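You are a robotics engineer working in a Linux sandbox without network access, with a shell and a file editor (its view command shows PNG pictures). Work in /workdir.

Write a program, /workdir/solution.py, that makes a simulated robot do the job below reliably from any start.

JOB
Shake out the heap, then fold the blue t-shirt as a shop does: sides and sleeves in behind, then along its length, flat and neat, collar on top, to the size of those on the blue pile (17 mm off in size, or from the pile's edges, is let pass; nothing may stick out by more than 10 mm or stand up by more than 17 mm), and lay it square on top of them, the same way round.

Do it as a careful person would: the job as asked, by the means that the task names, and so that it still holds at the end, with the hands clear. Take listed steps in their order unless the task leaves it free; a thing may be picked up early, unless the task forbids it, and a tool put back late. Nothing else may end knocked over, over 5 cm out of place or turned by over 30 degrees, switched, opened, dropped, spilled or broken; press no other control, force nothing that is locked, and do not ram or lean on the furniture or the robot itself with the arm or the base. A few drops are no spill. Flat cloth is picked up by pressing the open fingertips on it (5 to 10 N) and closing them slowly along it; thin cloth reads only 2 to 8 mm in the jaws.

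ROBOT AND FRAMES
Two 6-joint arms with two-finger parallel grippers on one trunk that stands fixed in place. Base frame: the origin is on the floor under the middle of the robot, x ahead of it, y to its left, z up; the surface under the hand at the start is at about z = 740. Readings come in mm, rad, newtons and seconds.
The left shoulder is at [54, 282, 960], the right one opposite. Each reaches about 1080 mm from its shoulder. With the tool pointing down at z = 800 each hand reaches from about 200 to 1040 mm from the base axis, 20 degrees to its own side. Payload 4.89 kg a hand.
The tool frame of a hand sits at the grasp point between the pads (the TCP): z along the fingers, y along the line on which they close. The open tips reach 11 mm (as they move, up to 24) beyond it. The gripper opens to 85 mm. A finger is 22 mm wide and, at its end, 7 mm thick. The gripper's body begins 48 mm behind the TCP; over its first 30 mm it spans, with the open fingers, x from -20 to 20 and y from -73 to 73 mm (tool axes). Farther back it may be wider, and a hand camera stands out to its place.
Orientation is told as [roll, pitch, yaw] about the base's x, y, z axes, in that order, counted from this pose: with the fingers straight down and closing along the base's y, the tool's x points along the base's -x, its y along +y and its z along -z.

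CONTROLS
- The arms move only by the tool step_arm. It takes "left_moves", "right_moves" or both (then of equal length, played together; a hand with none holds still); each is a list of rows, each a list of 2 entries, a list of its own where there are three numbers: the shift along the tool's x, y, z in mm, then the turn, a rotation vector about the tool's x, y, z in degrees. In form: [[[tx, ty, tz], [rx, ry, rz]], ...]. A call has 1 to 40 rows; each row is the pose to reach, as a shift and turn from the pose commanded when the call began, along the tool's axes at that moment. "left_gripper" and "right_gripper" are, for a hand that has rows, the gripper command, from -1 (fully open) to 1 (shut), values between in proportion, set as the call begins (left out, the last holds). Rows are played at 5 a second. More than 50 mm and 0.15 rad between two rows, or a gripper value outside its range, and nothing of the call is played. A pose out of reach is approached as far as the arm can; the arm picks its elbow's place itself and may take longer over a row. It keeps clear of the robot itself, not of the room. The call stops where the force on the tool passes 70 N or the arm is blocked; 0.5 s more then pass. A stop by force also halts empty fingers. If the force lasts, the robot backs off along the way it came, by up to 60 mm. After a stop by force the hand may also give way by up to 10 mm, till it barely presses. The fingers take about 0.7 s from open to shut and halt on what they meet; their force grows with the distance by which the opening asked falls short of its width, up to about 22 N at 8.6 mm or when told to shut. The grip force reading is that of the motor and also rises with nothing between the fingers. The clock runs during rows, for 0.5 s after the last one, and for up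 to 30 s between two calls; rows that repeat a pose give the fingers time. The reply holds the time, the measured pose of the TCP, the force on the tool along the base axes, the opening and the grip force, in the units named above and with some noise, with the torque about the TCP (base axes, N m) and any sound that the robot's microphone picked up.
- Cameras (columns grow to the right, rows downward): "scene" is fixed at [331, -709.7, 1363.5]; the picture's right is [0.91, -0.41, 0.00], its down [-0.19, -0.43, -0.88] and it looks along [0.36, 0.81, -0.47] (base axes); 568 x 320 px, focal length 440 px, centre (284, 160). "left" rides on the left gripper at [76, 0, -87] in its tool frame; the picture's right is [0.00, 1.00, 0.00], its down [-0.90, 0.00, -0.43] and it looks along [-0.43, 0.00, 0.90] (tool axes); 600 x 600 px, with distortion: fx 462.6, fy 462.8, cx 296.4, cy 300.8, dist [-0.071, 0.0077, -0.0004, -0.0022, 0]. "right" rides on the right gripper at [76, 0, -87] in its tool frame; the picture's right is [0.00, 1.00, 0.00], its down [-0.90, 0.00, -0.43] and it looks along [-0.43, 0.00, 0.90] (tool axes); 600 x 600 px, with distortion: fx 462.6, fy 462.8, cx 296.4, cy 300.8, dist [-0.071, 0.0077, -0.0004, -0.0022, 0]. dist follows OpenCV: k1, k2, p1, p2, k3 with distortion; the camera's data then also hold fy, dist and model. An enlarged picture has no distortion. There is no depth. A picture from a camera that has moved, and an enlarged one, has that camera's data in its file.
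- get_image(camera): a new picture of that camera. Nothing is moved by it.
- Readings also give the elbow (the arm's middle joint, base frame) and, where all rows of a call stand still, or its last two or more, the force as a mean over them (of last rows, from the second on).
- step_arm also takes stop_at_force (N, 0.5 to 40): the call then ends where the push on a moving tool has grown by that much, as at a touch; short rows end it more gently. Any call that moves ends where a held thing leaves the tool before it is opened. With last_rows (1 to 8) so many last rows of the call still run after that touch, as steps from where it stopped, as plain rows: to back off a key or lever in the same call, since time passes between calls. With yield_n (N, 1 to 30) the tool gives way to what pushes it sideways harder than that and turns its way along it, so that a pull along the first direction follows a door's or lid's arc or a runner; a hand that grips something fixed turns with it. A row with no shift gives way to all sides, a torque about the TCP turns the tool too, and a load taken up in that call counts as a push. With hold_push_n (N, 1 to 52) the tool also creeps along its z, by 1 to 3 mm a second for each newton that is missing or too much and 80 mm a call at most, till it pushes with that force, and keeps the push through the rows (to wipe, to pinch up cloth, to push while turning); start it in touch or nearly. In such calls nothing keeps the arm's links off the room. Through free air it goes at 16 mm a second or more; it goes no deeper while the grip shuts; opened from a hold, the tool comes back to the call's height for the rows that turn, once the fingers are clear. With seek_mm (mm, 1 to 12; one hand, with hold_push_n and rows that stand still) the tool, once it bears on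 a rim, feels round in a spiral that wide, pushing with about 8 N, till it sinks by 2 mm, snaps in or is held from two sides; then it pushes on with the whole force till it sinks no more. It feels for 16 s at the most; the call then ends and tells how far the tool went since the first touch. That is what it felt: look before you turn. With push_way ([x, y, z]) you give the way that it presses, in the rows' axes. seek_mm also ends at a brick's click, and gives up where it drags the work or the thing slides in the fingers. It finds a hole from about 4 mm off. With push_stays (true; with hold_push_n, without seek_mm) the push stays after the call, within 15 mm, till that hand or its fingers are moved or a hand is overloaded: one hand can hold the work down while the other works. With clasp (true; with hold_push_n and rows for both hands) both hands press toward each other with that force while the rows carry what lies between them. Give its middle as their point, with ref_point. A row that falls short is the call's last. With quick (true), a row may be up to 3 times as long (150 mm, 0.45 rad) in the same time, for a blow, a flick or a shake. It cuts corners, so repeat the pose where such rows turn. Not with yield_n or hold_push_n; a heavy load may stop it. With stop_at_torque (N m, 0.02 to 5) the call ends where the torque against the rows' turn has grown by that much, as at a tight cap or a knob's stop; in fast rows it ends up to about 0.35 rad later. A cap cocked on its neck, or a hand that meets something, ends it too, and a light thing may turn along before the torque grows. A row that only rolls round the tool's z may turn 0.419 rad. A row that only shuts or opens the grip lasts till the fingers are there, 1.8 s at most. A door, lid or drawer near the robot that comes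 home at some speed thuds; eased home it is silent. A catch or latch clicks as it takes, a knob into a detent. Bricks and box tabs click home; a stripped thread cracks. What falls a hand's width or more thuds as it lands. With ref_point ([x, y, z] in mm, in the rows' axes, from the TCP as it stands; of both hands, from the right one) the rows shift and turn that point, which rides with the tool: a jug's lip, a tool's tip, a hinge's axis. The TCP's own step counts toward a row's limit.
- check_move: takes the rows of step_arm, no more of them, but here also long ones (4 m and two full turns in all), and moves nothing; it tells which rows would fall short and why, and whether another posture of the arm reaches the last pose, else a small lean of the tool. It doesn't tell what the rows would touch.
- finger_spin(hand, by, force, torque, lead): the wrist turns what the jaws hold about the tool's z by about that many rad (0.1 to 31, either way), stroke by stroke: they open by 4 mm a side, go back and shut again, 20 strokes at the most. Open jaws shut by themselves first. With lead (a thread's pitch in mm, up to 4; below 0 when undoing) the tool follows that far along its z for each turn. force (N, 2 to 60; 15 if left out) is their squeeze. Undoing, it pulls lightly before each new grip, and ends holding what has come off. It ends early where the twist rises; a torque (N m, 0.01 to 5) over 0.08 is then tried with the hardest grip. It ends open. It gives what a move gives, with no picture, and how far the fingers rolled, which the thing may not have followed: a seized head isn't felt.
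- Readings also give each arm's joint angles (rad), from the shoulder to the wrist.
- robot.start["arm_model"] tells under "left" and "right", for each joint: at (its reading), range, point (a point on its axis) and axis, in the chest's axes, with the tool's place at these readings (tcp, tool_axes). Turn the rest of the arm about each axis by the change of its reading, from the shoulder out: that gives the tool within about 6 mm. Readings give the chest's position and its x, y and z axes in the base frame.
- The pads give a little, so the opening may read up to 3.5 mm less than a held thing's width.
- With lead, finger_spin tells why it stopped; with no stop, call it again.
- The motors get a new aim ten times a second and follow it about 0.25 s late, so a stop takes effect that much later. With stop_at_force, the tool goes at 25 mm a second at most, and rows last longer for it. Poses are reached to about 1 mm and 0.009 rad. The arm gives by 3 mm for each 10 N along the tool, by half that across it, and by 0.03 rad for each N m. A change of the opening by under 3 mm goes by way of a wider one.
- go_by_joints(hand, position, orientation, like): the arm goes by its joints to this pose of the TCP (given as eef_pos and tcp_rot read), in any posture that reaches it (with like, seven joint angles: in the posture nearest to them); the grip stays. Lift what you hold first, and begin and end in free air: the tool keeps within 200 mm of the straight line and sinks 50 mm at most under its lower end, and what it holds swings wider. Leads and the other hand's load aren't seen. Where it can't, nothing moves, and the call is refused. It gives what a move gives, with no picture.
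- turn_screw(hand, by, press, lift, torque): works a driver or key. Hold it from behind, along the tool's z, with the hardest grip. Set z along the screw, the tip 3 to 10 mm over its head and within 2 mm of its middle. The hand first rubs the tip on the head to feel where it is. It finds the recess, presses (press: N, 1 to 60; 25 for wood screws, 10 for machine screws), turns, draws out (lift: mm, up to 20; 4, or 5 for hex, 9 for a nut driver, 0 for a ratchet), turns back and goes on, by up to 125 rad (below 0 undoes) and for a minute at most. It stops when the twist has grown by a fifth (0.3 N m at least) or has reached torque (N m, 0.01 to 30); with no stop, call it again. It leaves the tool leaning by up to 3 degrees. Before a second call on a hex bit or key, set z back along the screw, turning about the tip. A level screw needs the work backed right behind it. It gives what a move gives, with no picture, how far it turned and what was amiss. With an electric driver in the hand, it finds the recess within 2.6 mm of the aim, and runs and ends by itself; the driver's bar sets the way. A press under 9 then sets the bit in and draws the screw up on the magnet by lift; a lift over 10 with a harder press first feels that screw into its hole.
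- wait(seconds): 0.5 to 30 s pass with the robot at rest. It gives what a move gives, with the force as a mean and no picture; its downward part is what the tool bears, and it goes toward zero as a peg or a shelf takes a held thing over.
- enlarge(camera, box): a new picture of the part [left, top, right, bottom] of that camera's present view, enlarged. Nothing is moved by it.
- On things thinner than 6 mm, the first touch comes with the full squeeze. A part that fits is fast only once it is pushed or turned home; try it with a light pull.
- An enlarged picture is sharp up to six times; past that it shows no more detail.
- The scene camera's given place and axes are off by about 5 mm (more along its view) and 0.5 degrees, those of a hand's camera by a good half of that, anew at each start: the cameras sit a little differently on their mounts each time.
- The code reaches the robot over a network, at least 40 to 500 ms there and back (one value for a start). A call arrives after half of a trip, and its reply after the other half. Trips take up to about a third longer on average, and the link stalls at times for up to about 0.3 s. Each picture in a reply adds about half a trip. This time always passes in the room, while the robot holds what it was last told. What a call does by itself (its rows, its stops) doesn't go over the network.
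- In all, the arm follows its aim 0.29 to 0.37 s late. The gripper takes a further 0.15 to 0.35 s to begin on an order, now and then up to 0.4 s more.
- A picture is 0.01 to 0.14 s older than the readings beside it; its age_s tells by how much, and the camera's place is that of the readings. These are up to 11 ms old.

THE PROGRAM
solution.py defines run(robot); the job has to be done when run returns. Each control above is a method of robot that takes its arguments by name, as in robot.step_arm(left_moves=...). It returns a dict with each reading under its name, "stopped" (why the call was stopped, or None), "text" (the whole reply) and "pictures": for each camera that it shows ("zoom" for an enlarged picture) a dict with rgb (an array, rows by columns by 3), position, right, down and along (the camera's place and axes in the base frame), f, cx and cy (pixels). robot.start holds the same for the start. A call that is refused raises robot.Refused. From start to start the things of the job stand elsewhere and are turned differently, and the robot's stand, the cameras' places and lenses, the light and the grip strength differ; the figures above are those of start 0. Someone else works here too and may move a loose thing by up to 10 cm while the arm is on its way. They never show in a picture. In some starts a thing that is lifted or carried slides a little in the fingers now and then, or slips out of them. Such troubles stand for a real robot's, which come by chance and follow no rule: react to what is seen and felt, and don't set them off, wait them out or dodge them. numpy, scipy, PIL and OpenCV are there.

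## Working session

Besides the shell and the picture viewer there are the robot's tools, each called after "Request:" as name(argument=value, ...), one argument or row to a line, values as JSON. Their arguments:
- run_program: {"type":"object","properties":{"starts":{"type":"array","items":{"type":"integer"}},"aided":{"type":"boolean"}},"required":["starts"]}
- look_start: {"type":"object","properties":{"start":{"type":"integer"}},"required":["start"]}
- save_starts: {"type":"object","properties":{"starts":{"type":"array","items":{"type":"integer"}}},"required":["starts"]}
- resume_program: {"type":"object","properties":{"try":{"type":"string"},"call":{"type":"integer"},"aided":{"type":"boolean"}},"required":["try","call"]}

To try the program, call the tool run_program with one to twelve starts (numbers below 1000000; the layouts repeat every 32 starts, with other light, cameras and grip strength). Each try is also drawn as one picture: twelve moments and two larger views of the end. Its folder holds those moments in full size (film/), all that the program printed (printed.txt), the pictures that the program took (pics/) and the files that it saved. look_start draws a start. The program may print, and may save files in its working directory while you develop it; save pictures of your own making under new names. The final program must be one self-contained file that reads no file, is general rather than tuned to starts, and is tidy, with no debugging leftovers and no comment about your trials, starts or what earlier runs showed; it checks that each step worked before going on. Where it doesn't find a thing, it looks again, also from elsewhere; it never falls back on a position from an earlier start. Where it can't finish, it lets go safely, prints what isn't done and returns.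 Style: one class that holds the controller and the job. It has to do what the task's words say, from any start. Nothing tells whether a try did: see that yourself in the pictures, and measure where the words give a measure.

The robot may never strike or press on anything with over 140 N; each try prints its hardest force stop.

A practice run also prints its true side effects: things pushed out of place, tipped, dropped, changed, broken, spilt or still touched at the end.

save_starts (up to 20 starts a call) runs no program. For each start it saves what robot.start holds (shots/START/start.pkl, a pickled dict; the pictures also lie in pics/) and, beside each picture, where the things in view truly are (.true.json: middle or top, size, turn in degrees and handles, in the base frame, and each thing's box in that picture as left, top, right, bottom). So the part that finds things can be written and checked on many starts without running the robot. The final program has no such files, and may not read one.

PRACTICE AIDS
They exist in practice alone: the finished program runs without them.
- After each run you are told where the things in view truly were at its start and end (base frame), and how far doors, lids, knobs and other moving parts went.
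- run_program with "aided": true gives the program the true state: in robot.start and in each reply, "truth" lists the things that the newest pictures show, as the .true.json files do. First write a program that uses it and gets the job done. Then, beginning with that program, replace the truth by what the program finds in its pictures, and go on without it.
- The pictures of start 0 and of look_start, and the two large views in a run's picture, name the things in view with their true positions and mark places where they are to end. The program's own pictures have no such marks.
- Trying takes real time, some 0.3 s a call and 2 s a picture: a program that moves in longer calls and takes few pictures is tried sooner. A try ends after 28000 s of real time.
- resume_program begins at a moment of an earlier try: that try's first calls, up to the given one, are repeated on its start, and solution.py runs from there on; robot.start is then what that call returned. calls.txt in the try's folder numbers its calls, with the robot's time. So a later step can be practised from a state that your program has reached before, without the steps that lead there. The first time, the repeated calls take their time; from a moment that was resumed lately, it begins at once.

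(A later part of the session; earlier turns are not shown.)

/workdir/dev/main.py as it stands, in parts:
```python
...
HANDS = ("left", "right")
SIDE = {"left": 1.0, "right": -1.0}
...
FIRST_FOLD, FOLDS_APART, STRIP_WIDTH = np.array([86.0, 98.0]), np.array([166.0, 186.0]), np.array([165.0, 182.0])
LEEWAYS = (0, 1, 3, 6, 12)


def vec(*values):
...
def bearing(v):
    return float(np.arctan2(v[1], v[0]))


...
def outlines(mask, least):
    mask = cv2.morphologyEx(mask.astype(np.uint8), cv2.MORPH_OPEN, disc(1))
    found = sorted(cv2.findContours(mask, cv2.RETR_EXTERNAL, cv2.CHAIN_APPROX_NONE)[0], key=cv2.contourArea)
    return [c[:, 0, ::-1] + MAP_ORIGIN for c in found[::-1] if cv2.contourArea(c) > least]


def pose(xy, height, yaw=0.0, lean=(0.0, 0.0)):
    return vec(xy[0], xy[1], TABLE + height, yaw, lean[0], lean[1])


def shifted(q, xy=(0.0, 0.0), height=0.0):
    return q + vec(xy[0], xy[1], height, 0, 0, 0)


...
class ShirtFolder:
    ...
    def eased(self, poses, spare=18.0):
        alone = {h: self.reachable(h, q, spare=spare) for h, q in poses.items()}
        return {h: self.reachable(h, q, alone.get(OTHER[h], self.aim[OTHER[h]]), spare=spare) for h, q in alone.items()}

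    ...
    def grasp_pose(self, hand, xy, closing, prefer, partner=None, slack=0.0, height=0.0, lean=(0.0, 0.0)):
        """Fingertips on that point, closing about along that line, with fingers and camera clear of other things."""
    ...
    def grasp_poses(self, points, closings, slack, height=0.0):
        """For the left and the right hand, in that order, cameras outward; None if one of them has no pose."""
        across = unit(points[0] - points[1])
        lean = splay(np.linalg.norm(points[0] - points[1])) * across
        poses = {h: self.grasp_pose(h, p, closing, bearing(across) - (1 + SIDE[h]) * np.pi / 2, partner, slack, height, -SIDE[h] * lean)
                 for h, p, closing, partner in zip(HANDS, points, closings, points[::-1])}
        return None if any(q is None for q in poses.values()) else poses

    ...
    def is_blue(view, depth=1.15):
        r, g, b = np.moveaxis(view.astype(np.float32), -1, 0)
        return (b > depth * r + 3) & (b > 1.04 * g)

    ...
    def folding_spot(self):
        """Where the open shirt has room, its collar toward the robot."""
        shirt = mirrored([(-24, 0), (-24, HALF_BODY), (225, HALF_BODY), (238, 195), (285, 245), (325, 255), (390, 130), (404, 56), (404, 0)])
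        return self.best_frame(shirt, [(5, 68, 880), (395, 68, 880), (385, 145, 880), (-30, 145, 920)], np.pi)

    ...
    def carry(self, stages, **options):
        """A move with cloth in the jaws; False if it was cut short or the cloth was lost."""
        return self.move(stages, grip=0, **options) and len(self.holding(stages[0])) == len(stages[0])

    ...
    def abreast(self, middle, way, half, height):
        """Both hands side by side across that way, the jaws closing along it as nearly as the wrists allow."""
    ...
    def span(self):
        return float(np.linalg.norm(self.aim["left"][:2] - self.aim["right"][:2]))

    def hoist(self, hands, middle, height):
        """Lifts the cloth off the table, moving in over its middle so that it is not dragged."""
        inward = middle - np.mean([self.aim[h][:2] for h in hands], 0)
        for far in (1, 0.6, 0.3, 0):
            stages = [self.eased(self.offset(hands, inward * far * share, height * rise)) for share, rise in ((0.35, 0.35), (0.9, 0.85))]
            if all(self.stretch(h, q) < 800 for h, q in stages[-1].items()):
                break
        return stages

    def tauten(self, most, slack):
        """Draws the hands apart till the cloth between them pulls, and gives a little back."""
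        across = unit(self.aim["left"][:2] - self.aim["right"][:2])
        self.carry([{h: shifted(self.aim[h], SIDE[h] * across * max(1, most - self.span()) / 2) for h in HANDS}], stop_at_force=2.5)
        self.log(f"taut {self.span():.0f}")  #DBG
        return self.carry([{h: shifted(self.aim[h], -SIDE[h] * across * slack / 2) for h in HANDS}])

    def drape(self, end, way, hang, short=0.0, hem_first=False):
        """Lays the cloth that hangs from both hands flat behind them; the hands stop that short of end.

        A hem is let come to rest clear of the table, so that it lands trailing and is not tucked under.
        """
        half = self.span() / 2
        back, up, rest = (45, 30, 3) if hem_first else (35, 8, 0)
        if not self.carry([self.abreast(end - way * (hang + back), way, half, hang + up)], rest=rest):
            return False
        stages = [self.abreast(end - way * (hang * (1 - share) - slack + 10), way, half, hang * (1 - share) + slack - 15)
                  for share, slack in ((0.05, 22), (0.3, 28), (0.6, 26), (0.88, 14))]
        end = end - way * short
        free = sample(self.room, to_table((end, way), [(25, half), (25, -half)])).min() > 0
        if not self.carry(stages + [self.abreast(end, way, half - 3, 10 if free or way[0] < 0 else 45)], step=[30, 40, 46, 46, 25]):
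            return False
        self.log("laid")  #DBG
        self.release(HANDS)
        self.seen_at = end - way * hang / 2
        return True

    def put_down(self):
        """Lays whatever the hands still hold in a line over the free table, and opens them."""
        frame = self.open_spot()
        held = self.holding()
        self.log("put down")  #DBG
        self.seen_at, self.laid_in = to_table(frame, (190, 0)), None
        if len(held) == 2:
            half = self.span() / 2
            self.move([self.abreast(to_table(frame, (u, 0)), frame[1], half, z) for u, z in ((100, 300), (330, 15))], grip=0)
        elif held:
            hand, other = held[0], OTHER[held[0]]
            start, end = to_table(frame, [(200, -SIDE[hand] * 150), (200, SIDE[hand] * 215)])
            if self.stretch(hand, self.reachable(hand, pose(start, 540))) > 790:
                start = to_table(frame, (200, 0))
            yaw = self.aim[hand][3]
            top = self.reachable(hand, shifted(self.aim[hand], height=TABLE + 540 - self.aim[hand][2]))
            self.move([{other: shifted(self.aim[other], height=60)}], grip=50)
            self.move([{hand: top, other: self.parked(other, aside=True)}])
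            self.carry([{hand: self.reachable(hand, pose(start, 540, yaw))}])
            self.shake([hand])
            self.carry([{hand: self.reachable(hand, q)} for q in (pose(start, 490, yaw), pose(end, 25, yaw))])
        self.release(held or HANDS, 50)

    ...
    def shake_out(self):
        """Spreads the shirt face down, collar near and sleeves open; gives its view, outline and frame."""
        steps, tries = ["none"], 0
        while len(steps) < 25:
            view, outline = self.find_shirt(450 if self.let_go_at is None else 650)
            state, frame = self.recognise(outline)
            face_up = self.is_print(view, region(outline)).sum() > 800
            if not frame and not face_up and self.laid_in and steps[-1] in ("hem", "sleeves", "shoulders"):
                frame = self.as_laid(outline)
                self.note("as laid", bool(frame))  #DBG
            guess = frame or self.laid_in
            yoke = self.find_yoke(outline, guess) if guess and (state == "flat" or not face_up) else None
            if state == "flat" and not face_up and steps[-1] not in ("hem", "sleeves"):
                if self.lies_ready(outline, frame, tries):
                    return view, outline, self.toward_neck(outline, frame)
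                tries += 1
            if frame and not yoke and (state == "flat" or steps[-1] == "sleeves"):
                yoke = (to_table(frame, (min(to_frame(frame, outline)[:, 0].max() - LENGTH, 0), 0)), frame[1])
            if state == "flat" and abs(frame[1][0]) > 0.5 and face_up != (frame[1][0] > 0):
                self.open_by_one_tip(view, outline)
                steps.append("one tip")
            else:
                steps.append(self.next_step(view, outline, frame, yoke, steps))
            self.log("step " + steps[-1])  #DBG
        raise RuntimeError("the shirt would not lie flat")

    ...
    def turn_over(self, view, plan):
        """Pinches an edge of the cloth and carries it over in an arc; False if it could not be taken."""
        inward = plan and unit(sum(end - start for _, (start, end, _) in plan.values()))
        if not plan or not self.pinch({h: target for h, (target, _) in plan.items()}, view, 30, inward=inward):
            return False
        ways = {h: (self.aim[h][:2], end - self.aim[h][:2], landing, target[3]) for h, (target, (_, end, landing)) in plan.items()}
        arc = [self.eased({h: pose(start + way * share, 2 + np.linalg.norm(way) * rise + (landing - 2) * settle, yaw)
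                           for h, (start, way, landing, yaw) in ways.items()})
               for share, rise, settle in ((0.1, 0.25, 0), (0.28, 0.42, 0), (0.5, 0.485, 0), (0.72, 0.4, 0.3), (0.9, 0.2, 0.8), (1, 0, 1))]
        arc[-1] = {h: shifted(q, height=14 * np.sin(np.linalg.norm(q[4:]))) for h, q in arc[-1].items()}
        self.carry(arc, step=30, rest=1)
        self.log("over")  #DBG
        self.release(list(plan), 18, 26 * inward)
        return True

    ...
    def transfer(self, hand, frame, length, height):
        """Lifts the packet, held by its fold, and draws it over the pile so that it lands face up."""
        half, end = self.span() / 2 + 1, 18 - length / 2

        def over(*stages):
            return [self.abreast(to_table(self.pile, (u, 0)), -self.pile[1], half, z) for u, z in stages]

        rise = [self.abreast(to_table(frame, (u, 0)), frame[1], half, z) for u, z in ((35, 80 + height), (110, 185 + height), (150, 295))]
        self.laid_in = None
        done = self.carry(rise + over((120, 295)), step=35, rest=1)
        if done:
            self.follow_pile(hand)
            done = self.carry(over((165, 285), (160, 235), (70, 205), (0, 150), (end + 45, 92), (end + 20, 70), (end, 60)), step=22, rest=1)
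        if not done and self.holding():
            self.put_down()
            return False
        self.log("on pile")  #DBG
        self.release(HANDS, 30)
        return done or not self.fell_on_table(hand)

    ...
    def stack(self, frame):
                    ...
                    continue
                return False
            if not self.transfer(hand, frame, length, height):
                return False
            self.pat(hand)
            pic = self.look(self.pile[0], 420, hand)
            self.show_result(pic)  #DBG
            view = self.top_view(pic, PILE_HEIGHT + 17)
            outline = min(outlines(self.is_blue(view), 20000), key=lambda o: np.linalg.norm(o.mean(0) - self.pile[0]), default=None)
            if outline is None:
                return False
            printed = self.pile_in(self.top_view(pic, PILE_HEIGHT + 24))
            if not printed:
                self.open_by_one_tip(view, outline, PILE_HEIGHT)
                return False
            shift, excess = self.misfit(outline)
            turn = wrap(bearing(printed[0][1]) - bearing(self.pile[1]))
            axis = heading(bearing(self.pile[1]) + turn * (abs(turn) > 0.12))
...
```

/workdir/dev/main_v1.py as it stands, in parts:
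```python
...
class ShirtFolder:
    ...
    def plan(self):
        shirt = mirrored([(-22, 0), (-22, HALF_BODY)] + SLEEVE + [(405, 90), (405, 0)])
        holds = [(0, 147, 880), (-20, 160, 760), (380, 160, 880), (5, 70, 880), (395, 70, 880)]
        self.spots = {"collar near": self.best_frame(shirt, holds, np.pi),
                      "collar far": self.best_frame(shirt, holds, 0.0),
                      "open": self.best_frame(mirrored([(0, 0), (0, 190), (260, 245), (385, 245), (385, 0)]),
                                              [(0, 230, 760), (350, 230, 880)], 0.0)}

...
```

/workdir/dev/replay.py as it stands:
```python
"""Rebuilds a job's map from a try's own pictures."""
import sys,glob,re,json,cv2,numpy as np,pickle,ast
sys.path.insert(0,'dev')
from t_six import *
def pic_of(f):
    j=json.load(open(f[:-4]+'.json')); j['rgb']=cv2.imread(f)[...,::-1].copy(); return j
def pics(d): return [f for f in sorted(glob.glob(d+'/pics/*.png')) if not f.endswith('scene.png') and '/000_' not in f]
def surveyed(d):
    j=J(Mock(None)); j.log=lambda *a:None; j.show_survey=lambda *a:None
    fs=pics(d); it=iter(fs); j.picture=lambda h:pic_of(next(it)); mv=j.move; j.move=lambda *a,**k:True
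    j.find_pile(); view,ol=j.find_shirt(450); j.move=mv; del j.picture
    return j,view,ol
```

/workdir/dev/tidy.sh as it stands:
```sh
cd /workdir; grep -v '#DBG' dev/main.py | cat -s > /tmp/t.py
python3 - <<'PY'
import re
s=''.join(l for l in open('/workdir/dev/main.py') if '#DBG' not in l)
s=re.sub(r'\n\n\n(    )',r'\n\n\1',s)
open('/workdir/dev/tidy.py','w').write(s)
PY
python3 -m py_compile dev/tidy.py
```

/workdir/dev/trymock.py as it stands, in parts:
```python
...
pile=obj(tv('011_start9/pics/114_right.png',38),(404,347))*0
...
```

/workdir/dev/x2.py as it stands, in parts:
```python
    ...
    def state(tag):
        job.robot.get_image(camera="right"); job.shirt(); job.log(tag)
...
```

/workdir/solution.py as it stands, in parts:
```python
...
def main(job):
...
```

```bash
cd /workdir; cp dev/main.py dev/main_v10.py; cat > dev/patch10.py <<'EOF'
s=open('dev/main_v10.py').read()
def rep(a,b,n=1):
    global s
    assert s.count(a)==n,(s.count(a),a)
    s=s.replace(a,b)
def between(a,b,new):
    global s
    i=s.index(a); j=s.index(b,i); s=s[:i]+new+s[j:]
rep("LEEWAYS = (0, 1, 3, 6, 12)\n","LEEWAYS = (0, 1, 3, 6, 12)\nPATIENCE_S = 1100.0\n")
rep("        while len(steps) < 25:\n","        while self.state[\"time_s\"] < PATIENCE_S:\n")
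rep("""        poses = {h: self.grasp_pose(h, p, closing, bearing(across) - (1 + SIDE[h]) * np.pi / 2, partner, slack, height, -SIDE[h] * lean)
""","""        yaws = {"left": bearing(across) - np.pi, "right": bearing(across)}
        poses = {h: self.grasp_pose(h, p, closing, yaws[h], partner, slack, height, -SIDE[h] * lean)
""")
rep("(285, 245), (325, 255), (390, 130), (404, 56), (404, 0)])","(285, 245), (325, 255),\n                          (390, 130), (404, 56), (404, 0)])")
rep("height * rise)) for share, rise in ((0.35, 0.35), (0.9, 0.85))]","height * rise))\n                      for share, rise in ((0.35, 0.35), (0.9, 0.85))]")
rep("""        self.carry([{h: shifted(self.aim[h], SIDE[h] * across * max(1, most - self.span()) / 2) for h in HANDS}], stop_at_force=2.5)
""","""        outward = across * max(1, most - self.span()) / 2
        self.carry([{h: shifted(self.aim[h], SIDE[h] * outward) for h in HANDS}], stop_at_force=2.5)
""")
rep("""        if not self.carry(stages + [self.abreast(end, way, half - 3, 10 if free or way[0] < 0 else 45)], step=[30, 40, 46, 46, 25]):
""","""        stages.append(self.abreast(end, way, half - 3, 10 if free or way[0] < 0 else 45))
        if not self.carry(stages, step=[30, 40, 46, 46, 25]):
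""")
rep("landing, target[3]) for h, (target, (_, end, landing)) in plan.items()}","landing, target[3])\n                for h, (target, (_, end, landing)) in plan.items()}")
rep("""        arc = [self.eased({h: pose(start + way * share""","""        course = ((0.1, 0.25, 0), (0.28, 0.42, 0), (0.5, 0.485, 0), (0.72, 0.4, 0.3), (0.9, 0.2, 0.8), (1, 0, 1))
        arc = [self.eased({h: pose(start + way * share""")
rep("""in ways.items()})
               for share, rise, settle in ((0.1, 0.25, 0), (0.28, 0.42, 0), (0.5, 0.485, 0), (0.72, 0.4, 0.3), (0.9, 0.2, 0.8), (1, 0, 1))]""","in ways.items()}) for share, rise, settle in course]")
rep("frame[1], half, z) for u, z in ((35, 80 + height)","frame[1], half, z)\n                for u, z in ((35, 80 + height)")
rep("""            done = self.carry(over((165, 285), (160, 235), (70, 205), (0, 150), (end + 45, 92), (end + 20, 70), (end, 60)), step=22, rest=1)
""","""            descent = over((165, 285), (160, 235), (70, 205), (0, 150), (end + 45, 92), (end + 20, 70), (end, 60))
            done = self.carry(descent, step=22, rest=1)
""")
rep("""            outline = min(outlines(self.is_blue(view), 20000), key=lambda o: np.linalg.norm(o.mean(0) - self.pile[0]), default=None)
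""","""            patches = outlines(self.is_blue(view), 20000)
            outline = min(patches, key=lambda patch: np.linalg.norm(patch.mean(0) - self.pile[0]), default=None)
""")
open('dev/main.py','w').write(s)
EOF
python3 dev/patch10.py && bash dev/tidy.sh && awk 'length>130{print FILENAME": "FNR": "length}' dev/tidy.py; python3 dev/t_reach.py 19 5 2>&1 | tail; python3 dev/t_eight.py 2>&1 | tail -5; cat dev/trymock.py | head -30; grep -n "DBG\|print(" dev/tidy.py; cp dev/tidy.py solution.py; cp dev/tidy.py dev/tidy_031.py
```

```text
              ~~~~~~~~^^^
  File "/workdir/dev/replay.py", line 11, in surveyed
    j.find_pile(); view,ol=j.find_shirt(450); j.move=mv; del j.picture
    ~~~~~~~~~~~^^
  File "<string>", line 452, in find_pile
  File "<string>", line 410, in survey
  File "/workdir/dev/replay.py", line 10, in <lambda>
    fs=pics(d); it=iter(fs); j.picture=lambda h:pic_of(next(it)); mv=j.move; j.move=lambda *a,**k:True
                                                       ~~~~^^^^
StopIteration
    clings right 0 0
 fold (array([ 525.55604414, -343.2541589 ]), array([-0.88257014, -0.47018076]))
    clings left 0 0
    clings right 0 0
 transfer True
import sys,os; sys.path.insert(0,'/workdir/dev')
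from mock import *
os.makedirs('/tmp/m',exist_ok=True); os.chdir('/tmp/m')
out=sys.stdout
exec(open('/workdir/solution.py').read().replace('sys.stdout = open("log.txt", "w", buffering=1)',''))
S=ShirtFolder.__new__(ShirtFolder)
def tv(f,h=4): return S.top_view(load('/workdir/runs/'+f),h)
def obj(view,near):
    o=min(outlines(S.is_blue(view),6000),key=lambda o:np.linalg.norm(o.mean(0)-near)); return view*region(o)[...,None].astype('u1')
import glob
def picsof(r): return [f[len('/workdir/runs/'):] for f in sorted(glob.glob(f'/workdir/runs/{r}/pics/*.png')) if 'scene' not in f]
base=np.zeros((*MAP_SHAPE,3),'u1'); base[:]=(110,115,100); base[152:865,0:1660]=(150,105,72)
base[185:570,400:762]=(230,225,200); base[615:760,835:1000]=(220,190,70); base[635:760,1070:1350]=(170,50,50)
pile=obj(tv('011_start9/pics/114_right.png',38),(404,347))*0
p=load('/workdir/runs/006_start14/pics/002_left.png'); v=obj(S.top_view(p,38),(474,84)); pile=np.roll(v,(-60,260),(0,1))
P6=picsof('006_start9'); print(P6)
seq=[obj(tv(P6[-5]),(711,397)),obj(tv(P6[-2]),(450,-50)),obj(tv(picsof('007_start9')[-1]),(500,-50)),obj(tv(picsof('009_start9')[-2]),(500,-50))]
def poly(pts):
    im=np.zeros_like(base); im[region(to_table((vec(690,-50),vec(-1,0)),pts))]=(60,100,160); return im
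seq.append(poly(mirrored(BODY+SLEEVE+YOKE)))
half=np.array(BODY+SLEEVE+YOKE,float)
seq.append(poly(np.vstack([[(0,0),(0,90),(410,90),(425,56)],half[::-1]*(1,-1)])))
seq.append(poly(mirrored([(0,90),(410,90),(425,56),(413,0)])))
seq.append(poly(mirrored([(204,90),(410,90),(425,56),(413,0)])))
seq.append(base*0)
def world(n):
    s=seq[min(n,len(seq)-1)]; return np.where(s.any(-1,keepdims=True),s,base),pile
run(Mock(world))
328:    def is_print(self, view, inside):
359:            white = cv2.morphologyEx(self.is_print(view, region(outline)).astype(np.uint8), cv2.MORPH_CLOSE, disc(1))
958:            face_up = self.is_print(view, region(outline)).sum() > 800
1220:            print(f"The job is not done: {trouble}.")
```

```bash
cd /workdir; python3 dev/t_reach.py 19 23 26 2>&1 | tail -4; python3 -m pyflakes solution.py 2>&1 | head; grep -n "self.state = " solution.py
```

```text
t19 0 0 [ 732. -428.] -156 tips:ok hem:ok(L1.17 S792 Y2.9) sleeves:ok shoulders:ok rehem:ok(L1.17 S802 Y2.9) side1:ok side2:ok length:ok transfer:ok
t23 0 0 [ 780. -356.] -160 tips:ok hem:ok sleeves:ok shoulders:ok rehem:ok side1:ok side2:ok length:ok transfer:ok
t26 0 0 [ 692. -428.] -156 tips:ok(L1.15 S787 Y2.9) hem:ok(L1.17 S800 Y2.9) sleeves:ok shoulders:ok(L0.92 S802 Y2.9) rehem:ok(L1.17 S803 Y2.9) side1:ok side2:ok(L0.70 S808 Y2.0) length:ok transfer:ok
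python3.13: No module named pyflakes
128:        self.state = robot.start
208:            self.state = self.robot.step_arm(**call)
```

Request:
run_program(
  starts=[51,55,58,49,56,59,197,201,28,29,30,31],
  aided=false,
)

```text
start 51: the program ran to its end; ended at 653 s after 301 calls; force stops 0; side effects: none; picture: runs/031_start51/film.png
truly, at the start (base frame, mm): blue t-shirt middle [788.0, -98.0, 768.0], its own corners (two of the hem, then the upper outer ends) [[723.0, -98.0, 742.0], [774.0, -174.0, 742.0], [810.0, -192.0, 741.0], [724.0, -31.0, 741.0]], the middle of its top edge [890.0, -91.0, 742.0], 21% lying open; threaded spindle middle [444.0, 150.0, 796.0], turned 90.0 degrees; press crank middle [534.0, 126.0, 765.0], turned -90.0 degrees; brass press cap middle [624.0, 125.0, 757.0], turned 90.0 degrees; folded blue t-shirt middle [462.0, -213.0, 771.0], turned -84.0 degrees; three-legged press stand middle [638.0, 275.0, 787.0], turned -90.0 degrees; folded blue t-shirt middle [474.0, -205.0, 750.0], turned -87.0 degrees; wide-holed die middle [444.0, 229.0, 763.0], turned 90.0 degrees; steel piston middle [709.0, 130.0, 755.0], turned 90.0 degrees; wooden die board middle [444.0, 275.0, 758.0], turned -90.0 degrees; fine-holed die middle [444.0, 311.0, 763.0], turned 90.0 degrees; brass thumb nut middle [524.0, 335.0, 747.0], turned 90.0 degrees; red tea towel middle [859.0, -391.0, 760.0], its own corners [[786.0, -401.0, 741.0], [880.0, -505.0, 741.0], [914.0, -325.0, 767.0], [868.0, -246.0, 741.0]], 19% lying open; star die middle [444.0, 393.0, 763.0], turned 90.0 degrees; leaflet middle [883.0, 275.0, 873.0], turned -90.0 degrees; rice dough roll middle [559.0, 430.0, 771.0], turned 90.0 degrees
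truly, at the end (base frame, mm): blue t-shirt middle [448.0, -209.0, 794.0], its own corners (two of the hem, then the upper outer ends) [[548.0, -157.0, 786.0], [523.0, -223.0, 794.0], [456.0, -170.0, 794.0], [489.0, -218.0, 787.0]], the middle of its top edge [563.0, -208.0, 784.0], 26% lying open; tiffin fork middle [506.0, 568.0, 811.0], turned -90.0 degrees; star die middle [444.0, 393.0, 763.0], turned 90.0 degrees; wooden cutlery block middle [474.0, 570.0, 758.0], turned -90.0 degrees; rice dough roll middle [559.0, 430.0, 771.0], turned 90.0 degrees; fine-holed die middle [444.0, 311.0, 763.0], turned 90.0 degrees; small steel saucer middle [559.0, 430.0, 745.0], turned 90.0 degrees

start 55: the program ran to its end; ended at 348 s after 180 calls; force stops 0; side effects: none; picture: runs/031_start55/film.png
truly, at the start (base frame, mm): blue t-shirt middle [819.0, -86.0, 768.0], its own corners (two of the hem, then the upper outer ends) [[754.0, -74.0, 742.0], [791.0, -158.0, 742.0], [824.0, -182.0, 741.0], [767.0, -8.0, 741.0]], the middle of its top edge [920.0, -96.0, 742.0], 20% lying open; threaded spindle middle [494.0, 150.0, 796.0], turned 90.0 degrees; press crank middle [584.0, 126.0, 765.0], turned -90.0 degrees; wide-holed die middle [494.0, 229.0, 763.0], turned 90.0 degrees; three-legged press stand middle [688.0, 275.0, 787.0], turned -90.0 degrees; brass press cap middle [674.0, 125.0, 757.0], turned 90.0 degrees; wooden die board middle [494.0, 275.0, 758.0], turned -90.0 degrees; fine-holed die middle [494.0, 311.0, 763.0], turned 90.0 degrees; brass thumb nut middle [574.0, 335.0, 747.0], turned 90.0 degrees; folded blue t-shirt middle [494.0, -107.0, 771.0], turned -88.0 degrees; steel piston middle [759.0, 130.0, 755.0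], turned 90.0 degrees; star die middle [494.0, 393.0, 763.0], turned 90.0 degrees; folded blue t-shirt middle [504.0, -102.0, 750.0], turned -91.0 degrees; rice dough roll middle [609.0, 430.0, 771.0], turned 90.0 degrees; red tea towel middle [909.0, -391.0, 760.0], its own corners [[836.0, -401.0, 741.0], [930.0, -505.0, 741.0], [964.0, -325.0, 767.0], [918.0, -245.0, 741.0]], 19% lying open
truly, at the end (base frame, mm): blue t-shirt middle [475.0, -102.0, 793.0], its own corners (two of the hem, then the upper outer ends) [[565.0, -54.0, 794.0], [546.0, -148.0, 792.0], [504.0, -54.0, 799.0], [513.0, -142.0, 792.0]], the middle of its top edge [599.0, -103.0, 783.0], 29% lying open

start 58: the program ran to its end; ended at 431 s after 187 calls; force stops 0; side effects: none; picture: runs/031_start58/film.png
truly, at the start (base frame, mm): blue t-shirt middle [759.0, -88.0, 768.0], its own corners (two of the hem, then the upper outer ends) [[693.0, -82.0, 742.0], [738.0, -162.0, 742.0], [772.0, -183.0, 741.0], [700.0, -15.0, 741.0]], the middle of its top edge [860.0, -90.0, 742.0], 20% lying open; folded blue t-shirt middle [418.0, -192.0, 771.0], turned -97.0 degrees; folded blue t-shirt middle [428.0, -195.0, 750.0], turned -100.0 degrees; threaded spindle middle [394.0, 150.0, 796.0], turned 90.0 degrees; brass press cap middle [574.0, 125.0, 757.0], turned 90.0 degrees; three-legged press stand middle [588.0, 275.0, 787.0], turned -90.0 degrees; press crank middle [484.0, 126.0, 765.0], turned -90.0 degrees; steel piston middle [659.0, 130.0, 755.0], turned 90.0 degrees; wide-holed die middle [394.0, 229.0, 763.0], turned 90.0 degrees; red tea towel middle [809.0, -392.0, 760.0], its own corners [[735.0, -402.0, 741.0], [830.0, -505.0, 741.0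], [864.0, -325.0, 767.0], [818.0, -246.0, 741.0]], 19% lying open; wooden die board middle [394.0, 275.0, 758.0], turned -90.0 degrees; fine-holed die middle [394.0, 311.0, 763.0], turned 90.0 degrees; brass thumb nut middle [474.0, 335.0, 747.0], turned 90.0 degrees; leaflet middle [833.0, 275.0, 873.0], turned -90.0 degrees; rice dough roll middle [509.0, 430.0, 771.0], turned 90.0 degrees
truly, at the end (base frame, mm): blue t-shirt middle [401.0, -190.0, 793.0], its own corners (two of the hem, then the upper outer ends) [[505.0, -144.0, 787.0], [475.0, -223.0, 792.0], [453.0, -140.0, 798.0], [416.0, -231.0, 790.0]], the middle of its top edge [519.0, -208.0, 783.0], 28% lying open; fine-holed die middle [394.0, 311.0, 763.0], turned 90.0 degrees

start 49: the program ran to its end; ended at 377 s after 181 calls; force stops 0; side effects: none; picture: runs/031_start49/film.png
truly, at the start (base frame, mm): blue t-shirt middle [781.0, -27.0, 768.0], its own corners (two of the hem, then the upper outer ends) [[718.0, -9.0, 742.0], [746.0, -97.0, 742.0], [776.0, -124.0, 741.0], [738.0, 55.0, 741.0]], the middle of its top edge [881.0, -49.0, 742.0], 20% lying open; threaded spindle middle [444.0, 200.0, 796.0], turned 90.0 degrees; brass press cap middle [624.0, 175.0, 757.0], turned 90.0 degrees; press crank middle [534.0, 176.0, 765.0], turned -90.0 degrees; three-legged press stand middle [638.0, 325.0, 787.0], turned -90.0 degrees; steel piston middle [709.0, 180.0, 755.0], turned 90.0 degrees; wide-holed die middle [444.0, 279.0, 763.0], turned 90.0 degrees; wooden die board middle [444.0, 325.0, 758.0], turned -90.0 degrees; fine-holed die middle [444.0, 361.0, 763.0], turned 90.0 degrees; brass thumb nut middle [524.0, 385.0, 747.0], turned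 90.0 degrees; folded blue t-shirt middle [475.0, -118.0, 771.0], turned -75.0 degrees; red tea towel middle [859.0, -341.0, 760.0], its own corners [[785.0, -351.0, 741.0], [880.0, -455.0, 741.0], [914.0, -275.0, 767.0], [868.0, -196.0, 741.0]], 19% lying open; leaflet middle [883.0, 325.0, 873.0], turned -90.0 degrees; folded blue t-shirt middle [485.0, -105.0, 750.0], turned -78.0 degrees
truly, at the end (base frame, mm): blue t-shirt middle [466.0, -122.0, 793.0], its own corners (two of the hem, then the upper outer ends) [[546.0, -75.0, 798.0], [571.0, -172.0, 785.0], [471.0, -69.0, 799.0], [525.0, -147.0, 788.0]], the middle of its top edge [577.0, -90.0, 783.0], 28% lying open

start 56: the program ran to its end; ended at 703 s after 288 calls; force stops 0; side effects: none; picture: runs/031_start56/film.png
truly, at the start (base frame, mm): blue t-shirt middle [720.0, -41.0, 768.0], its own corners (two of the hem, then the upper outer ends) [[658.0, -17.0, 742.0], [679.0, -106.0, 742.0], [707.0, -136.0, 741.0], [683.0, 45.0, 741.0]], the middle of its top edge [817.0, -70.0, 742.0], 21% lying open; brass press cap middle [574.0, 175.0, 757.0], turned 90.0 degrees; threaded spindle middle [394.0, 200.0, 796.0], turned 90.0 degrees; press crank middle [484.0, 176.0, 765.0], turned -90.0 degrees; steel piston middle [659.0, 180.0, 755.0], turned 90.0 degrees; three-legged press stand middle [588.0, 325.0, 787.0], turned -90.0 degrees; red tea towel middle [809.0, -341.0, 760.0], its own corners [[735.0, -352.0, 741.0], [830.0, -455.0, 741.0], [864.0, -275.0, 767.0], [818.0, -196.0, 741.0]], 19% lying open; wide-holed die middle [394.0, 279.0, 763.0], turned 90.0 degrees; wooden die board middle [394.0, 325.0, 758.0], turned -90.0 degrees; fine-holed die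 middle [394.0, 361.0, 763.0], turned 90.0 degrees; folded blue t-shirt middle [425.0, -154.0, 771.0], turned -88.0 degrees; brass thumb nut middle [474.0, 385.0, 747.0], turned 90.0 degrees; leaflet middle [833.0, 325.0, 873.0], turned -90.0 degrees; folded blue t-shirt middle [435.0, -149.0, 750.0], turned -91.0 degrees
truly, at the end (base frame, mm): blue t-shirt middle [409.0, -145.0, 793.0], its own corners (two of the hem, then the upper outer ends) [[509.0, -112.0, 786.0], [490.0, -174.0, 784.0], [456.0, -115.0, 794.0], [439.0, -185.0, 795.0]], the middle of its top edge [529.0, -146.0, 783.0], 30% lying open; tiffin fork middle [456.0, 618.0, 811.0], turned -90.0 degrees; rice dough roll middle [509.0, 480.0, 771.0], turned 90.0 degrees; star die middle [394.0, 443.0, 763.0], turned 90.0 degrees; wooden cutlery block middle [424.0, 620.0, 758.0], turned -90.0 degrees; fine-holed die middle [394.0, 361.0, 763.0], turned 90.0 degrees; small steel saucer middle [509.0, 480.0, 745.0], turned 90.0 degrees; brass thumb nut middle [474.0, 385.0, 747.0], turned 90.0 degrees; three-legged press stand middle [588.0, 325.0, 787.0], turned -90.0 degrees

start 59: the program ran to its end; ended at 381 s after 184 calls; force stops 0; side effects: none; picture: runs/031_start59/film.png
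truly, at the start (base frame, mm): blue t-shirt middle [791.0, -22.0, 768.0], its own corners (two of the hem, then the upper outer ends) [[730.0, 4.0, 742.0], [748.0, -86.0, 742.0], [775.0, -117.0, 741.0], [757.0, 65.0, 741.0]], the middle of its top edge [887.0, -54.0, 742.0], 20% lying open; threaded spindle middle [444.0, 200.0, 796.0], turned 90.0 degrees; press crank middle [534.0, 176.0, 765.0], turned -90.0 degrees; folded blue t-shirt middle [475.0, -133.0, 771.0], turned -88.0 degrees; brass press cap middle [624.0, 175.0, 757.0], turned 90.0 degrees; three-legged press stand middle [638.0, 325.0, 787.0], turned -90.0 degrees; wide-holed die middle [444.0, 279.0, 763.0], turned 90.0 degrees; folded blue t-shirt middle [485.0, -128.0, 750.0], turned -91.0 degrees; wooden die board middle [444.0, 325.0, 758.0], turned -90.0 degrees; fine-holed die middle [444.0, 361.0, 763.0], turned 90.0 degrees; steel piston middle [709.0, 180.0, 755.0], turned 90.0 degrees; brass thumb nut middle [524.0, 385.0, 747.0], turned 90.0 degrees; red tea towel middle [859.0, -342.0, 760.0], its own corners [[785.0, -352.0, 741.0], [880.0, -455.0, 741.0], [914.0, -275.0, 767.0], [868.0, -196.0, 741.0]], 19% lying open; star die middle [444.0, 443.0, 763.0], turned 90.0 degrees; rice dough roll middle [559.0, 480.0, 771.0], turned 90.0 degrees
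truly, at the end (base frame, mm): blue t-shirt middle [463.0, -122.0, 794.0], its own corners (two of the hem, then the upper outer ends) [[557.0, -100.0, 785.0], [537.0, -153.0, 790.0], [501.0, -80.0, 795.0], [471.0, -163.0, 795.0]], the middle of its top edge [586.0, -133.0, 783.0], 28% lying open; fine-holed die middle [444.0, 361.0, 763.0], turned 90.0 degrees

start 197: the program ran to its end; ended at 582 s after 302 calls; force stops 0; side effects: none; picture: runs/031_start197/film.png
truly, at the start (base frame, mm): blue t-shirt middle [705.0, 296.0, 768.0], its own corners (two of the hem, then the upper outer ends) [[640.0, 302.0, 742.0], [685.0, 222.0, 742.0], [720.0, 201.0, 741.0], [646.0, 369.0, 741.0]], the middle of its top edge [807.0, 295.0, 742.0], 20% lying open; brass press cap middle [574.0, 525.0, 757.0], turned 90.0 degrees; three-legged press stand middle [588.0, 675.0, 787.0], turned -90.0 degrees; press crank middle [484.0, 526.0, 765.0], turned -90.0 degrees; threaded spindle middle [394.0, 550.0, 796.0], turned 90.0 degrees; steel piston middle [659.0, 530.0, 755.0], turned 90.0 degrees; wide-holed die middle [394.0, 629.0, 763.0], turned 90.0 degrees; brass thumb nut middle [474.0, 735.0, 747.0], turned 90.0 degrees; wooden die board middle [394.0, 675.0, 758.0], turned -90.0 degrees; fine-holed die middle [394.0, 711.0, 763.0], turned 90.0 degrees; leaflet middle [833.0, 675.0, 873.0], turned -90.0 degrees; folded blue t-shirt middle [424.0, 197.0, 771.0], turned -73.0 degrees; rice dough roll middle [509.0, 830.0, 771.0], turned 90.0 degrees; folded blue t-shirt middle [433.0, 208.0, 750.0], turned -75.0 degrees; star die middle [394.0, 793.0, 763.0], turned 90.0 degrees; small steel saucer middle [509.0, 830.0, 745.0],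 turned 90.0 degrees
truly, at the end (base frame, mm): blue t-shirt middle [415.0, 197.0, 793.0], its own corners (two of the hem, then the upper outer ends) [[500.0, 276.0, 787.0], [502.0, 192.0, 791.0], [426.0, 248.0, 798.0], [434.0, 214.0, 790.0]], the middle of its top edge [524.0, 233.0, 783.0], 27% lying open; threaded spindle middle [394.0, 550.0, 796.0], turned 90.0 degrees; press crank middle [484.0, 526.0, 765.0], turned -90.0 degrees; white sock middle [432.0, -581.0, 748.0], its own corners (two of the hem, then the upper outer ends) [[345.0, -679.0, 751.0], [481.0, -616.0, 749.0], [491.0, -457.0, 750.0], [440.0, -457.0, 751.0]], the middle of its top edge [417.0, -592.0, 748.0], 100% lying open; wide-holed die middle [394.0, 629.0, 763.0], turned 90.0 degrees; cream laundry tray middle [479.0, -572.0, 757.0], turned -90.0 degrees; brass press cap middle [574.0, 525.0, 757.0], turned 90.0 degrees; three-legged press stand middle [588.0, 675.0, 787.0], turned -90.0 degrees; white sock middle [557.0, -581.0, 748.0], its own corners (two of the hem, then the upper outer ends) [[470.0, -678.0, 751.0], [607.0, -615.0, 749.0], [616.0, -457.0, 749.0], [565.0, -457.0, 751.0]], the middle of its top edge [543.0, -592.0, 748.0], 100% lying open; wooden die board middle [394.0, 675.0, 758.0], turned -90.0 degrees

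start 201: the program ran to its end; ended at 353 s after 209 calls; force stops 0; side effects: none; picture: runs/031_start201/film.png
truly, at the start (base frame, mm): blue t-shirt middle [711.0, 397.0, 768.0], its own corners (two of the hem, then the upper outer ends) [[652.0, 425.0, 742.0], [665.0, 334.0, 742.0], [690.0, 302.0, 741.0], [682.0, 485.0, 741.0]], the middle of its top edge [806.0, 360.0, 742.0], 20% lying open; threaded spindle middle [394.0, 650.0, 796.0], turned 90.0 degrees; folded blue t-shirt middle [419.0, 328.0, 771.0], turned -80.0 degrees; press crank middle [484.0, 626.0, 765.0], turned -90.0 degrees; folded blue t-shirt middle [430.0, 340.0, 750.0], turned -83.0 degrees; brass press cap middle [574.0, 625.0, 757.0], turned 90.0 degrees; wide-holed die middle [394.0, 729.0, 763.0], turned 90.0 degrees; wooden die board middle [394.0, 775.0, 758.0], turned -90.0 degrees; steel piston middle [659.0, 630.0, 755.0], turned 90.0 degrees; three-legged press stand middle [588.0, 775.0, 787.0], turned -90.0 degrees
truly, at the end (base frame, mm): blue t-shirt middle [404.0, 329.0, 793.0], its own corners (two of the hem, then the upper outer ends) [[491.0, 377.0, 788.0], [484.0, 289.0, 788.0], [425.0, 379.0, 795.0], [435.0, 283.0, 794.0]], the middle of its top edge [529.0, 347.0, 784.0], 28% lying open; threaded spindle middle [394.0, 650.0, 796.0], turned 90.0 degrees; white sock middle [432.0, -481.0, 748.0], its own corners (two of the hem, then the upper outer ends) [[345.0, -579.0, 751.0], [481.0, -516.0, 749.0], [491.0, -357.0, 750.0], [440.0, -357.0, 751.0]], the middle of its top edge [417.0, -492.0, 748.0], 100% lying open; cream laundry tray middle [479.0, -472.0, 757.0], turned -90.0 degrees; folded blue t-shirt middle [420.0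, 332.0, 771.0], turned -82.0 degrees; press crank middle [484.0, 626.0, 765.0], turned -90.0 degrees; white sock middle [557.0, -481.0, 748.0], its own corners (two of the hem, then the upper outer ends) [[470.0, -578.0, 751.0], [607.0, -515.0, 749.0], [616.0, -357.0, 749.0], [565.0, -357.0, 751.0]], the middle of its top edge [543.0, -492.0, 748.0], 100% lying open; folded blue t-shirt middle [430.0, 340.0, 750.0], turned -83.0 degrees

start 28: the program ran to its end; ended at 386 s after 184 calls; force stops 0; side effects: none; picture: runs/031_start28/film.png
truly, at the start (base frame, mm): blue t-shirt middle [755.0, -70.0, 768.0], its own corners (two of the hem, then the upper outer ends) [[692.0, -51.0, 742.0], [720.0, -139.0, 742.0], [750.0, -166.0, 741.0], [712.0, 13.0, 741.0]], the middle of its top edge [855.0, -91.0, 742.0], 20% lying open; brass press cap middle [574.0, 175.0, 757.0], turned 90.0 degrees; folded blue t-shirt middle [398.0, -92.0, 771.0], turned -93.0 degrees; steel piston middle [659.0, 180.0, 755.0], turned 90.0 degrees; three-legged press stand middle [588.0, 325.0, 787.0], turned -90.0 degrees; press crank middle [484.0, 176.0, 765.0], turned -90.0 degrees; folded blue t-shirt middle [408.0, -92.0, 750.0], turned -95.0 degrees; threaded spindle middle [394.0, 200.0, 796.0], turned 90.0 degrees; leaflet middle [833.0, 325.0, 873.0], turned -90.0 degrees; red tea towel middle [809.0, -342.0, 760.0], its own corners [[735.0, -352.0, 741.0], [830.0, -455.0, 741.0], [864.0, -275.0, 767.0], [818.0, -196.0, 741.0]], 19% lying open; wide-holed die middle [394.0, 279.0, 763.0], turned 90.0 degrees; brass thumb nut middle [474.0, 385.0, 747.0], turned 90.0 degrees; wooden die board middle [394.0, 325.0, 758.0], turned -90.0 degrees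; fine-holed die middle [394.0, 361.0, 763.0], turned 90.0 degrees
truly, at the end (base frame, mm): blue t-shirt middle [385.0, -91.0, 794.0], its own corners (two of the hem, then the upper outer ends) [[485.0, -49.0, 784.0], [453.0, -138.0, 787.0], [404.0, -64.0, 796.0], [411.0, -137.0, 801.0]], the middle of its top edge [512.0, -95.0, 783.0], 29% lying open; tiffin fork middle [456.0, 618.0, 811.0], turned -90.0 degrees; rice dough roll middle [509.0, 480.0, 771.0], turned 90.0 degrees; star die middle [394.0, 443.0, 763.0], turned 90.0 degrees; wooden cutlery block middle [424.0, 620.0, 758.0], turned -90.0 degrees; fine-holed die middle [394.0, 361.0, 763.0], turned 90.0 degrees; small steel saucer middle [509.0, 480.0, 745.0], turned 90.0 degrees; brass thumb nut middle [474.0, 385.0, 747.0], turned 90.0 degrees; three-legged press stand middle [588.0, 325.0, 787.0], turned -90.0 degrees

start 29: the program ran to its end; ended at 869 s after 419 calls; force stops 0; side effects: none; picture: runs/031_start29/film.png
truly, at the start (base frame, mm): blue t-shirt middle [712.0, 9.0, 768.0], its own corners (two of the hem, then the upper outer ends) [[652.0, 36.0, 742.0], [667.0, -55.0, 742.0], [694.0, -86.0, 741.0], [681.0, 97.0, 741.0]], the middle of its top edge [807.0, -27.0, 742.0], 20% lying open; three-legged press stand middle [588.0, 375.0, 787.0], turned -90.0 degrees; brass press cap middle [574.0, 225.0, 757.0], turned 90.0 degrees; press crank middle [484.0, 226.0, 765.0], turned -90.0 degrees; steel piston middle [659.0, 230.0, 755.0], turned 90.0 degrees; wide-holed die middle [394.0, 329.0, 763.0], turned 90.0 degrees; folded blue t-shirt middle [421.0, -118.0, 771.0], turned -85.0 degrees; brass thumb nut middle [474.0, 435.0, 747.0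], turned 90.0 degrees; fine-holed die middle [394.0, 411.0, 763.0], turned 90.0 degrees; wooden die board middle [394.0, 375.0, 758.0], turned -90.0 degrees; folded blue t-shirt middle [433.0, -110.0, 750.0], turned -87.0 degrees; leaflet middle [833.0, 375.0, 873.0], turned -90.0 degrees; rice dough roll middle [509.0, 530.0, 771.0], turned 90.0 degrees; star die middle [394.0, 493.0, 763.0], turned 90.0 degrees; small steel saucer middle [509.0, 530.0, 745.0], turned 90.0 degrees; red tea towel middle [809.0, -292.0, 760.0], its own corners [[735.0, -302.0, 741.0], [830.0, -405.0, 741.0], [864.0, -225.0, 767.0], [818.0, -146.0, 741.0]], 19% lying open
truly, at the end (base frame, mm): blue t-shirt middle [410.0, -107.0, 794.0], its own corners (two of the hem, then the upper outer ends) [[504.0, -74.0, 789.0], [503.0, -125.0, 793.0], [422.0, -73.0, 802.0], [419.0, -126.0, 793.0]], the middle of its top edge [522.0, -106.0, 783.0], 26% lying open; wooden die board middle [394.0, 375.0, 758.0], turned -90.0 degrees; threaded spindle middle [394.0, 250.0, 796.0], turned 90.0 degrees

start 30: the program ran to its end; ended at 347 s after 175 calls; force stops 0; side effects: none; picture: runs/031_start30/film.png
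truly, at the start (base frame, mm): blue t-shirt middle [772.0, -18.0, 768.0], its own corners (two of the hem, then the upper outer ends) [[711.0, 5.0, 742.0], [733.0, -84.0, 742.0], [761.0, -114.0, 741.0], [735.0, 68.0, 741.0]], the middle of its top edge [870.0, -46.0, 742.0], 20% lying open; threaded spindle middle [444.0, 200.0, 796.0], turned 90.0 degrees; folded blue t-shirt middle [476.0, -130.0, 771.0], turned -72.0 degrees; press crank middle [534.0, 176.0, 765.0], turned -90.0 degrees; wide-holed die middle [444.0, 279.0, 763.0], turned 90.0 degrees; three-legged press stand middle [638.0, 325.0, 787.0], turned -90.0 degrees; folded blue t-shirt middle [485.0, -119.0, 750.0], turned -75.0 degrees; brass press cap middle [624.0, 175.0, 757.0], turned 90.0 degrees; fine-holed die middle [444.0, 361.0, 763.0], turned 90.0 degrees; wooden die board middle [444.0, 325.0, 758.0], turned -90.0 degrees; brass thumb nut middle [524.0, 385.0, 747.0], turned 90.0 degrees; steel piston middle [709.0, 180.0, 755.0], turned 90.0 degrees; red tea towel middle [859.0, -341.0, 760.0], its own corners [[785.0, -351.0, 741.0], [880.0, -455.0, 741.0], [914.0, -275.0, 767.0], [868.0, -196.0, 741.0]], 19% lying open; star die middle [444.0, 443.0, 763.0], turned 90.0 degrees; rice dough roll middle [559.0, 480.0, 771.0], turned 90.0 degrees; small steel saucer middle [559.0, 480.0, 745.0], turned 90.0 degrees
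truly, at the end (base frame, mm): blue t-shirt middle [463.0, -128.0, 795.0], its own corners (two of the hem, then the upper outer ends) [[540.0, -70.0, 791.0], [542.0, -145.0, 785.0], [470.0, -80.0, 795.0], [511.0, -167.0, 802.0]], the middle of its top edge [581.0, -88.0, 783.0], 28% lying open; tiffin fork middle [506.0, 618.0, 811.0], turned -90.0 degrees; star die middle [444.0, 443.0, 763.0], turned 90.0 degrees; rice dough roll middle [559.0, 480.0, 771.0], turned 90.0 degrees; fine-holed die middle [444.0, 361.0, 763.0], turned 90.0 degrees; wooden cutlery block middle [474.0, 620.0, 758.0], turned -90.0 degrees; brass thumb nut middle [524.0, 385.0, 747.0], turned 90.0 degrees; small steel saucer middle [559.0, 480.0, 745.0], turned 90.0 degrees

start 31: the program ran to its end; ended at 434 s after 183 calls; force stops 0; side effects: none; picture: runs/031_start31/film.png
truly, at the start (base frame, mm): blue t-shirt middle [747.0, -89.0, 768.0], its own corners (two of the hem, then the upper outer ends) [[682.0, -80.0, 742.0], [723.0, -163.0, 742.0], [757.0, -185.0, 741.0], [691.0, -14.0, 741.0]], the middle of its top edge [848.0, -95.0, 742.0], 20% lying open; three-legged press stand middle [588.0, 275.0, 787.0], turned -90.0 degrees; brass press cap middle [574.0, 125.0, 757.0], turned 90.0 degrees; press crank middle [484.0, 126.0, 765.0], turned -90.0 degrees; steel piston middle [659.0, 130.0, 755.0], turned 90.0 degrees; wide-holed die middle [394.0, 229.0, 763.0], turned 90.0 degrees; wooden die board middle [394.0, 275.0, 758.0], turned -90.0 degrees; fine-holed die middle [394.0, 311.0, 763.0], turned 90.0 degrees; brass thumb nut middle [474.0, 335.0, 747.0], turned 90.0 degrees; leaflet middle [833.0, 275.0, 873.0], turned -90.0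 degrees; folded blue t-shirt middle [429.0, -132.0, 771.0], turned -68.0 degrees; red tea towel middle [809.0, -391.0, 760.0], its own corners [[736.0, -402.0, 741.0], [830.0, -505.0, 741.0], [864.0, -325.0, 767.0], [818.0, -246.0, 741.0]], 19% lying open; rice dough roll middle [509.0, 430.0, 771.0], turned 90.0 degrees; star die middle [394.0, 393.0, 763.0], turned 90.0 degrees; folded blue t-shirt middle [437.0, -125.0, 750.0], turned -70.0 degrees; small steel saucer middle [509.0, 430.0, 745.0], turned 90.0 degrees
truly, at the end (base frame, mm): blue t-shirt middle [422.0, -130.0, 793.0], its own corners (two of the hem, then the upper outer ends) [[481.0, -32.0, 783.0], [518.0, -141.0, 788.0], [430.0, -87.0, 791.0], [462.0, -152.0, 790.0]], the middle of its top edge [544.0, -102.0, 784.0], 31% lying open
```

```bash
cd /workdir; for s in 51 55 58 49 56 59 197 201 28 29 30 31; do echo "== $s: $(cat runs/031_start$s/printed.txt | head -5)"; done; ls runs/031_start51 runs/031_start51/film; cat dev/replay.py; cat dev/fin.py; cat dev/t_height.py
```

```text
== 51: 
== 55: 
== 58: 
== 49: 
== 56: 
== 59: 
== 197: 
== 201: 
== 28: 
== 29: 
== 30: 
== 31: 
runs/031_start51:
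calls.txt
film
film.png
pics
printed.txt
solution.py

runs/031_start51/film:
00_0s.png
01_33s.png
02_66s.png
03_91s.png
04_118s.png
05_153s.png
06_204s.png
07_258s.png
08_330s.png
09_417s.png
10_548s.png
11_653s.png
"""Rebuilds a job's map from a try's own pictures."""
import sys,glob,re,json,cv2,numpy as np,pickle,ast
sys.path.insert(0,'dev')
from t_six import *
def pic_of(f):
    j=json.load(open(f[:-4]+'.json')); j['rgb']=cv2.imread(f)[...,::-1].copy(); return j
def pics(d): return [f for f in sorted(glob.glob(d+'/pics/*.png')) if not f.endswith('scene.png') and '/000_' not in f]
def surveyed(d):
    j=J(Mock(None)); j.log=lambda *a:None; j.show_survey=lambda *a:None
    fs=pics(d); it=iter(fs); j.picture=lambda h:pic_of(next(it)); mv=j.move; j.move=lambda *a,**k:True
    j.find_pile(); view,ol=j.find_shirt(450); j.move=mv; del j.picture
    return j,view,ol
import re,cv2,numpy as np,sys
run=sys.argv[1]; size=int(sys.argv[2]); ims=[]
for s in sys.argv[3:]:
    L=open(f'runs/{run}_start{s}/log.txt').read().split('\n'); last=None; sel=[]
    for l in L:
        m=re.match(r'\s+view (\d+)',l)
        if m: last=int(m.group(1))
        if 'RESULT misfit' in l: sel.append(last)
    for k in sel:
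        im=cv2.imread(f'runs/{run}_start{s}/top{k:02d}.png'); h=150
        im=cv2.resize(im[300-h:300+h,300-h:300+h],(size,size),interpolation=cv2.INTER_CUBIC)
        c=size//2; im=np.uint8(np.clip(im*(150/np.median(im[c-100:c+100,c-100:c+100,0])),0,255))
        cv2.putText(im,f'{s}:{k}'+(' end' if k==sel[-1] else ''),(3,14),0,0.5,(0,255,255),1); ims.append(im)
n=5
while len(ims)%n: ims.append(ims[0]*0)
cv2.imwrite('view/m.png',np.vstack([np.hstack(ims[i:i+n]) for i in range(0,len(ims),n)]))
import sys,json; sys.path.insert(0,'dev')
from t_six import *
def pic(f):
    d=json.load(open(f[:-4]+'.json')); d['rgb']=cv2.imread(f)[...,::-1].copy(); return d
ims=[]
for s in sys.argv[2:]:
    d=f'runs/{sys.argv[1]}_start{s}'; L=open(d+'/log.txt').read()
    fs=sorted(f for f in glob.glob(d+'/pics/*.png') if 'scene' not in f)
    A,B,C=map(pic,fs[-3:])
    m=re.findall(r'pile \[\s*([-\d.]+)\s+([-\d.]+)\s*\] ([-\d.]+)',L)[-1]; fr=(vec(float(m[0]),float(m[1])),heading(np.radians(float(m[2]))))
    u,w=np.meshgrid(np.arange(135,-135,-.75),np.arange(120,-120,-.75),indexing='ij'); P=to_table(fr,np.stack([u,w],-1))
    hs=np.arange(36,90,1.); sc=[]
    def hp(p):
        g=np.log(p['rgb'].astype('f4').mean(-1)+5); return cv2.GaussianBlur(g,(0,0),0.9)-cv2.GaussianBlur(g,(0,0),4)
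    a0,b0=hp(A),hp(B)
    for h in hs:
        X=np.dstack([P,np.full(u.shape,740+h)]).astype('f4')
        a,b=(cv2.remap(g,*J.project(p,X),cv2.INTER_LINEAR) for g,p in((a0,A),(b0,B)))
        G=lambda x:cv2.GaussianBlur(x,(0,0),6)
        sc.append(cv2.GaussianBlur(G(a*b)/np.sqrt(G(a*a)*G(b*b)+1e-12),(0,0),3))
    sc=np.array(sc); H=hs[sc.argmax(0)]-41
    col=cv2.applyColorMap(np.uint8(np.clip(H/45*255,0,255)),cv2.COLORMAP_TURBO); col[sc.max(0)<0.25]=0
    X=np.dstack([P,np.full(u.shape,800.)]).astype('f4'); im=cv2.remap(A['rgb'],*J.project(A,X),cv2.INTER_LINEAR)[...,::-1].copy()
    top=(['?']+re.findall(r'RESULT true top (\S+)',L))[-1]
    cv2.putText(im,f'{s} top {top}',(3,14),0,0.5,(0,255,255),1); ims.append(np.vstack([im,col]))
    ok=(abs(u)<100)&(abs(w)<80)&(sc.max(0)>0.3); print(s,top,np.percentile(H[ok],[5,25,50,75,95]),ok.mean().round(2))
cv2.imwrite('view/m.png',np.hstack(ims))
```

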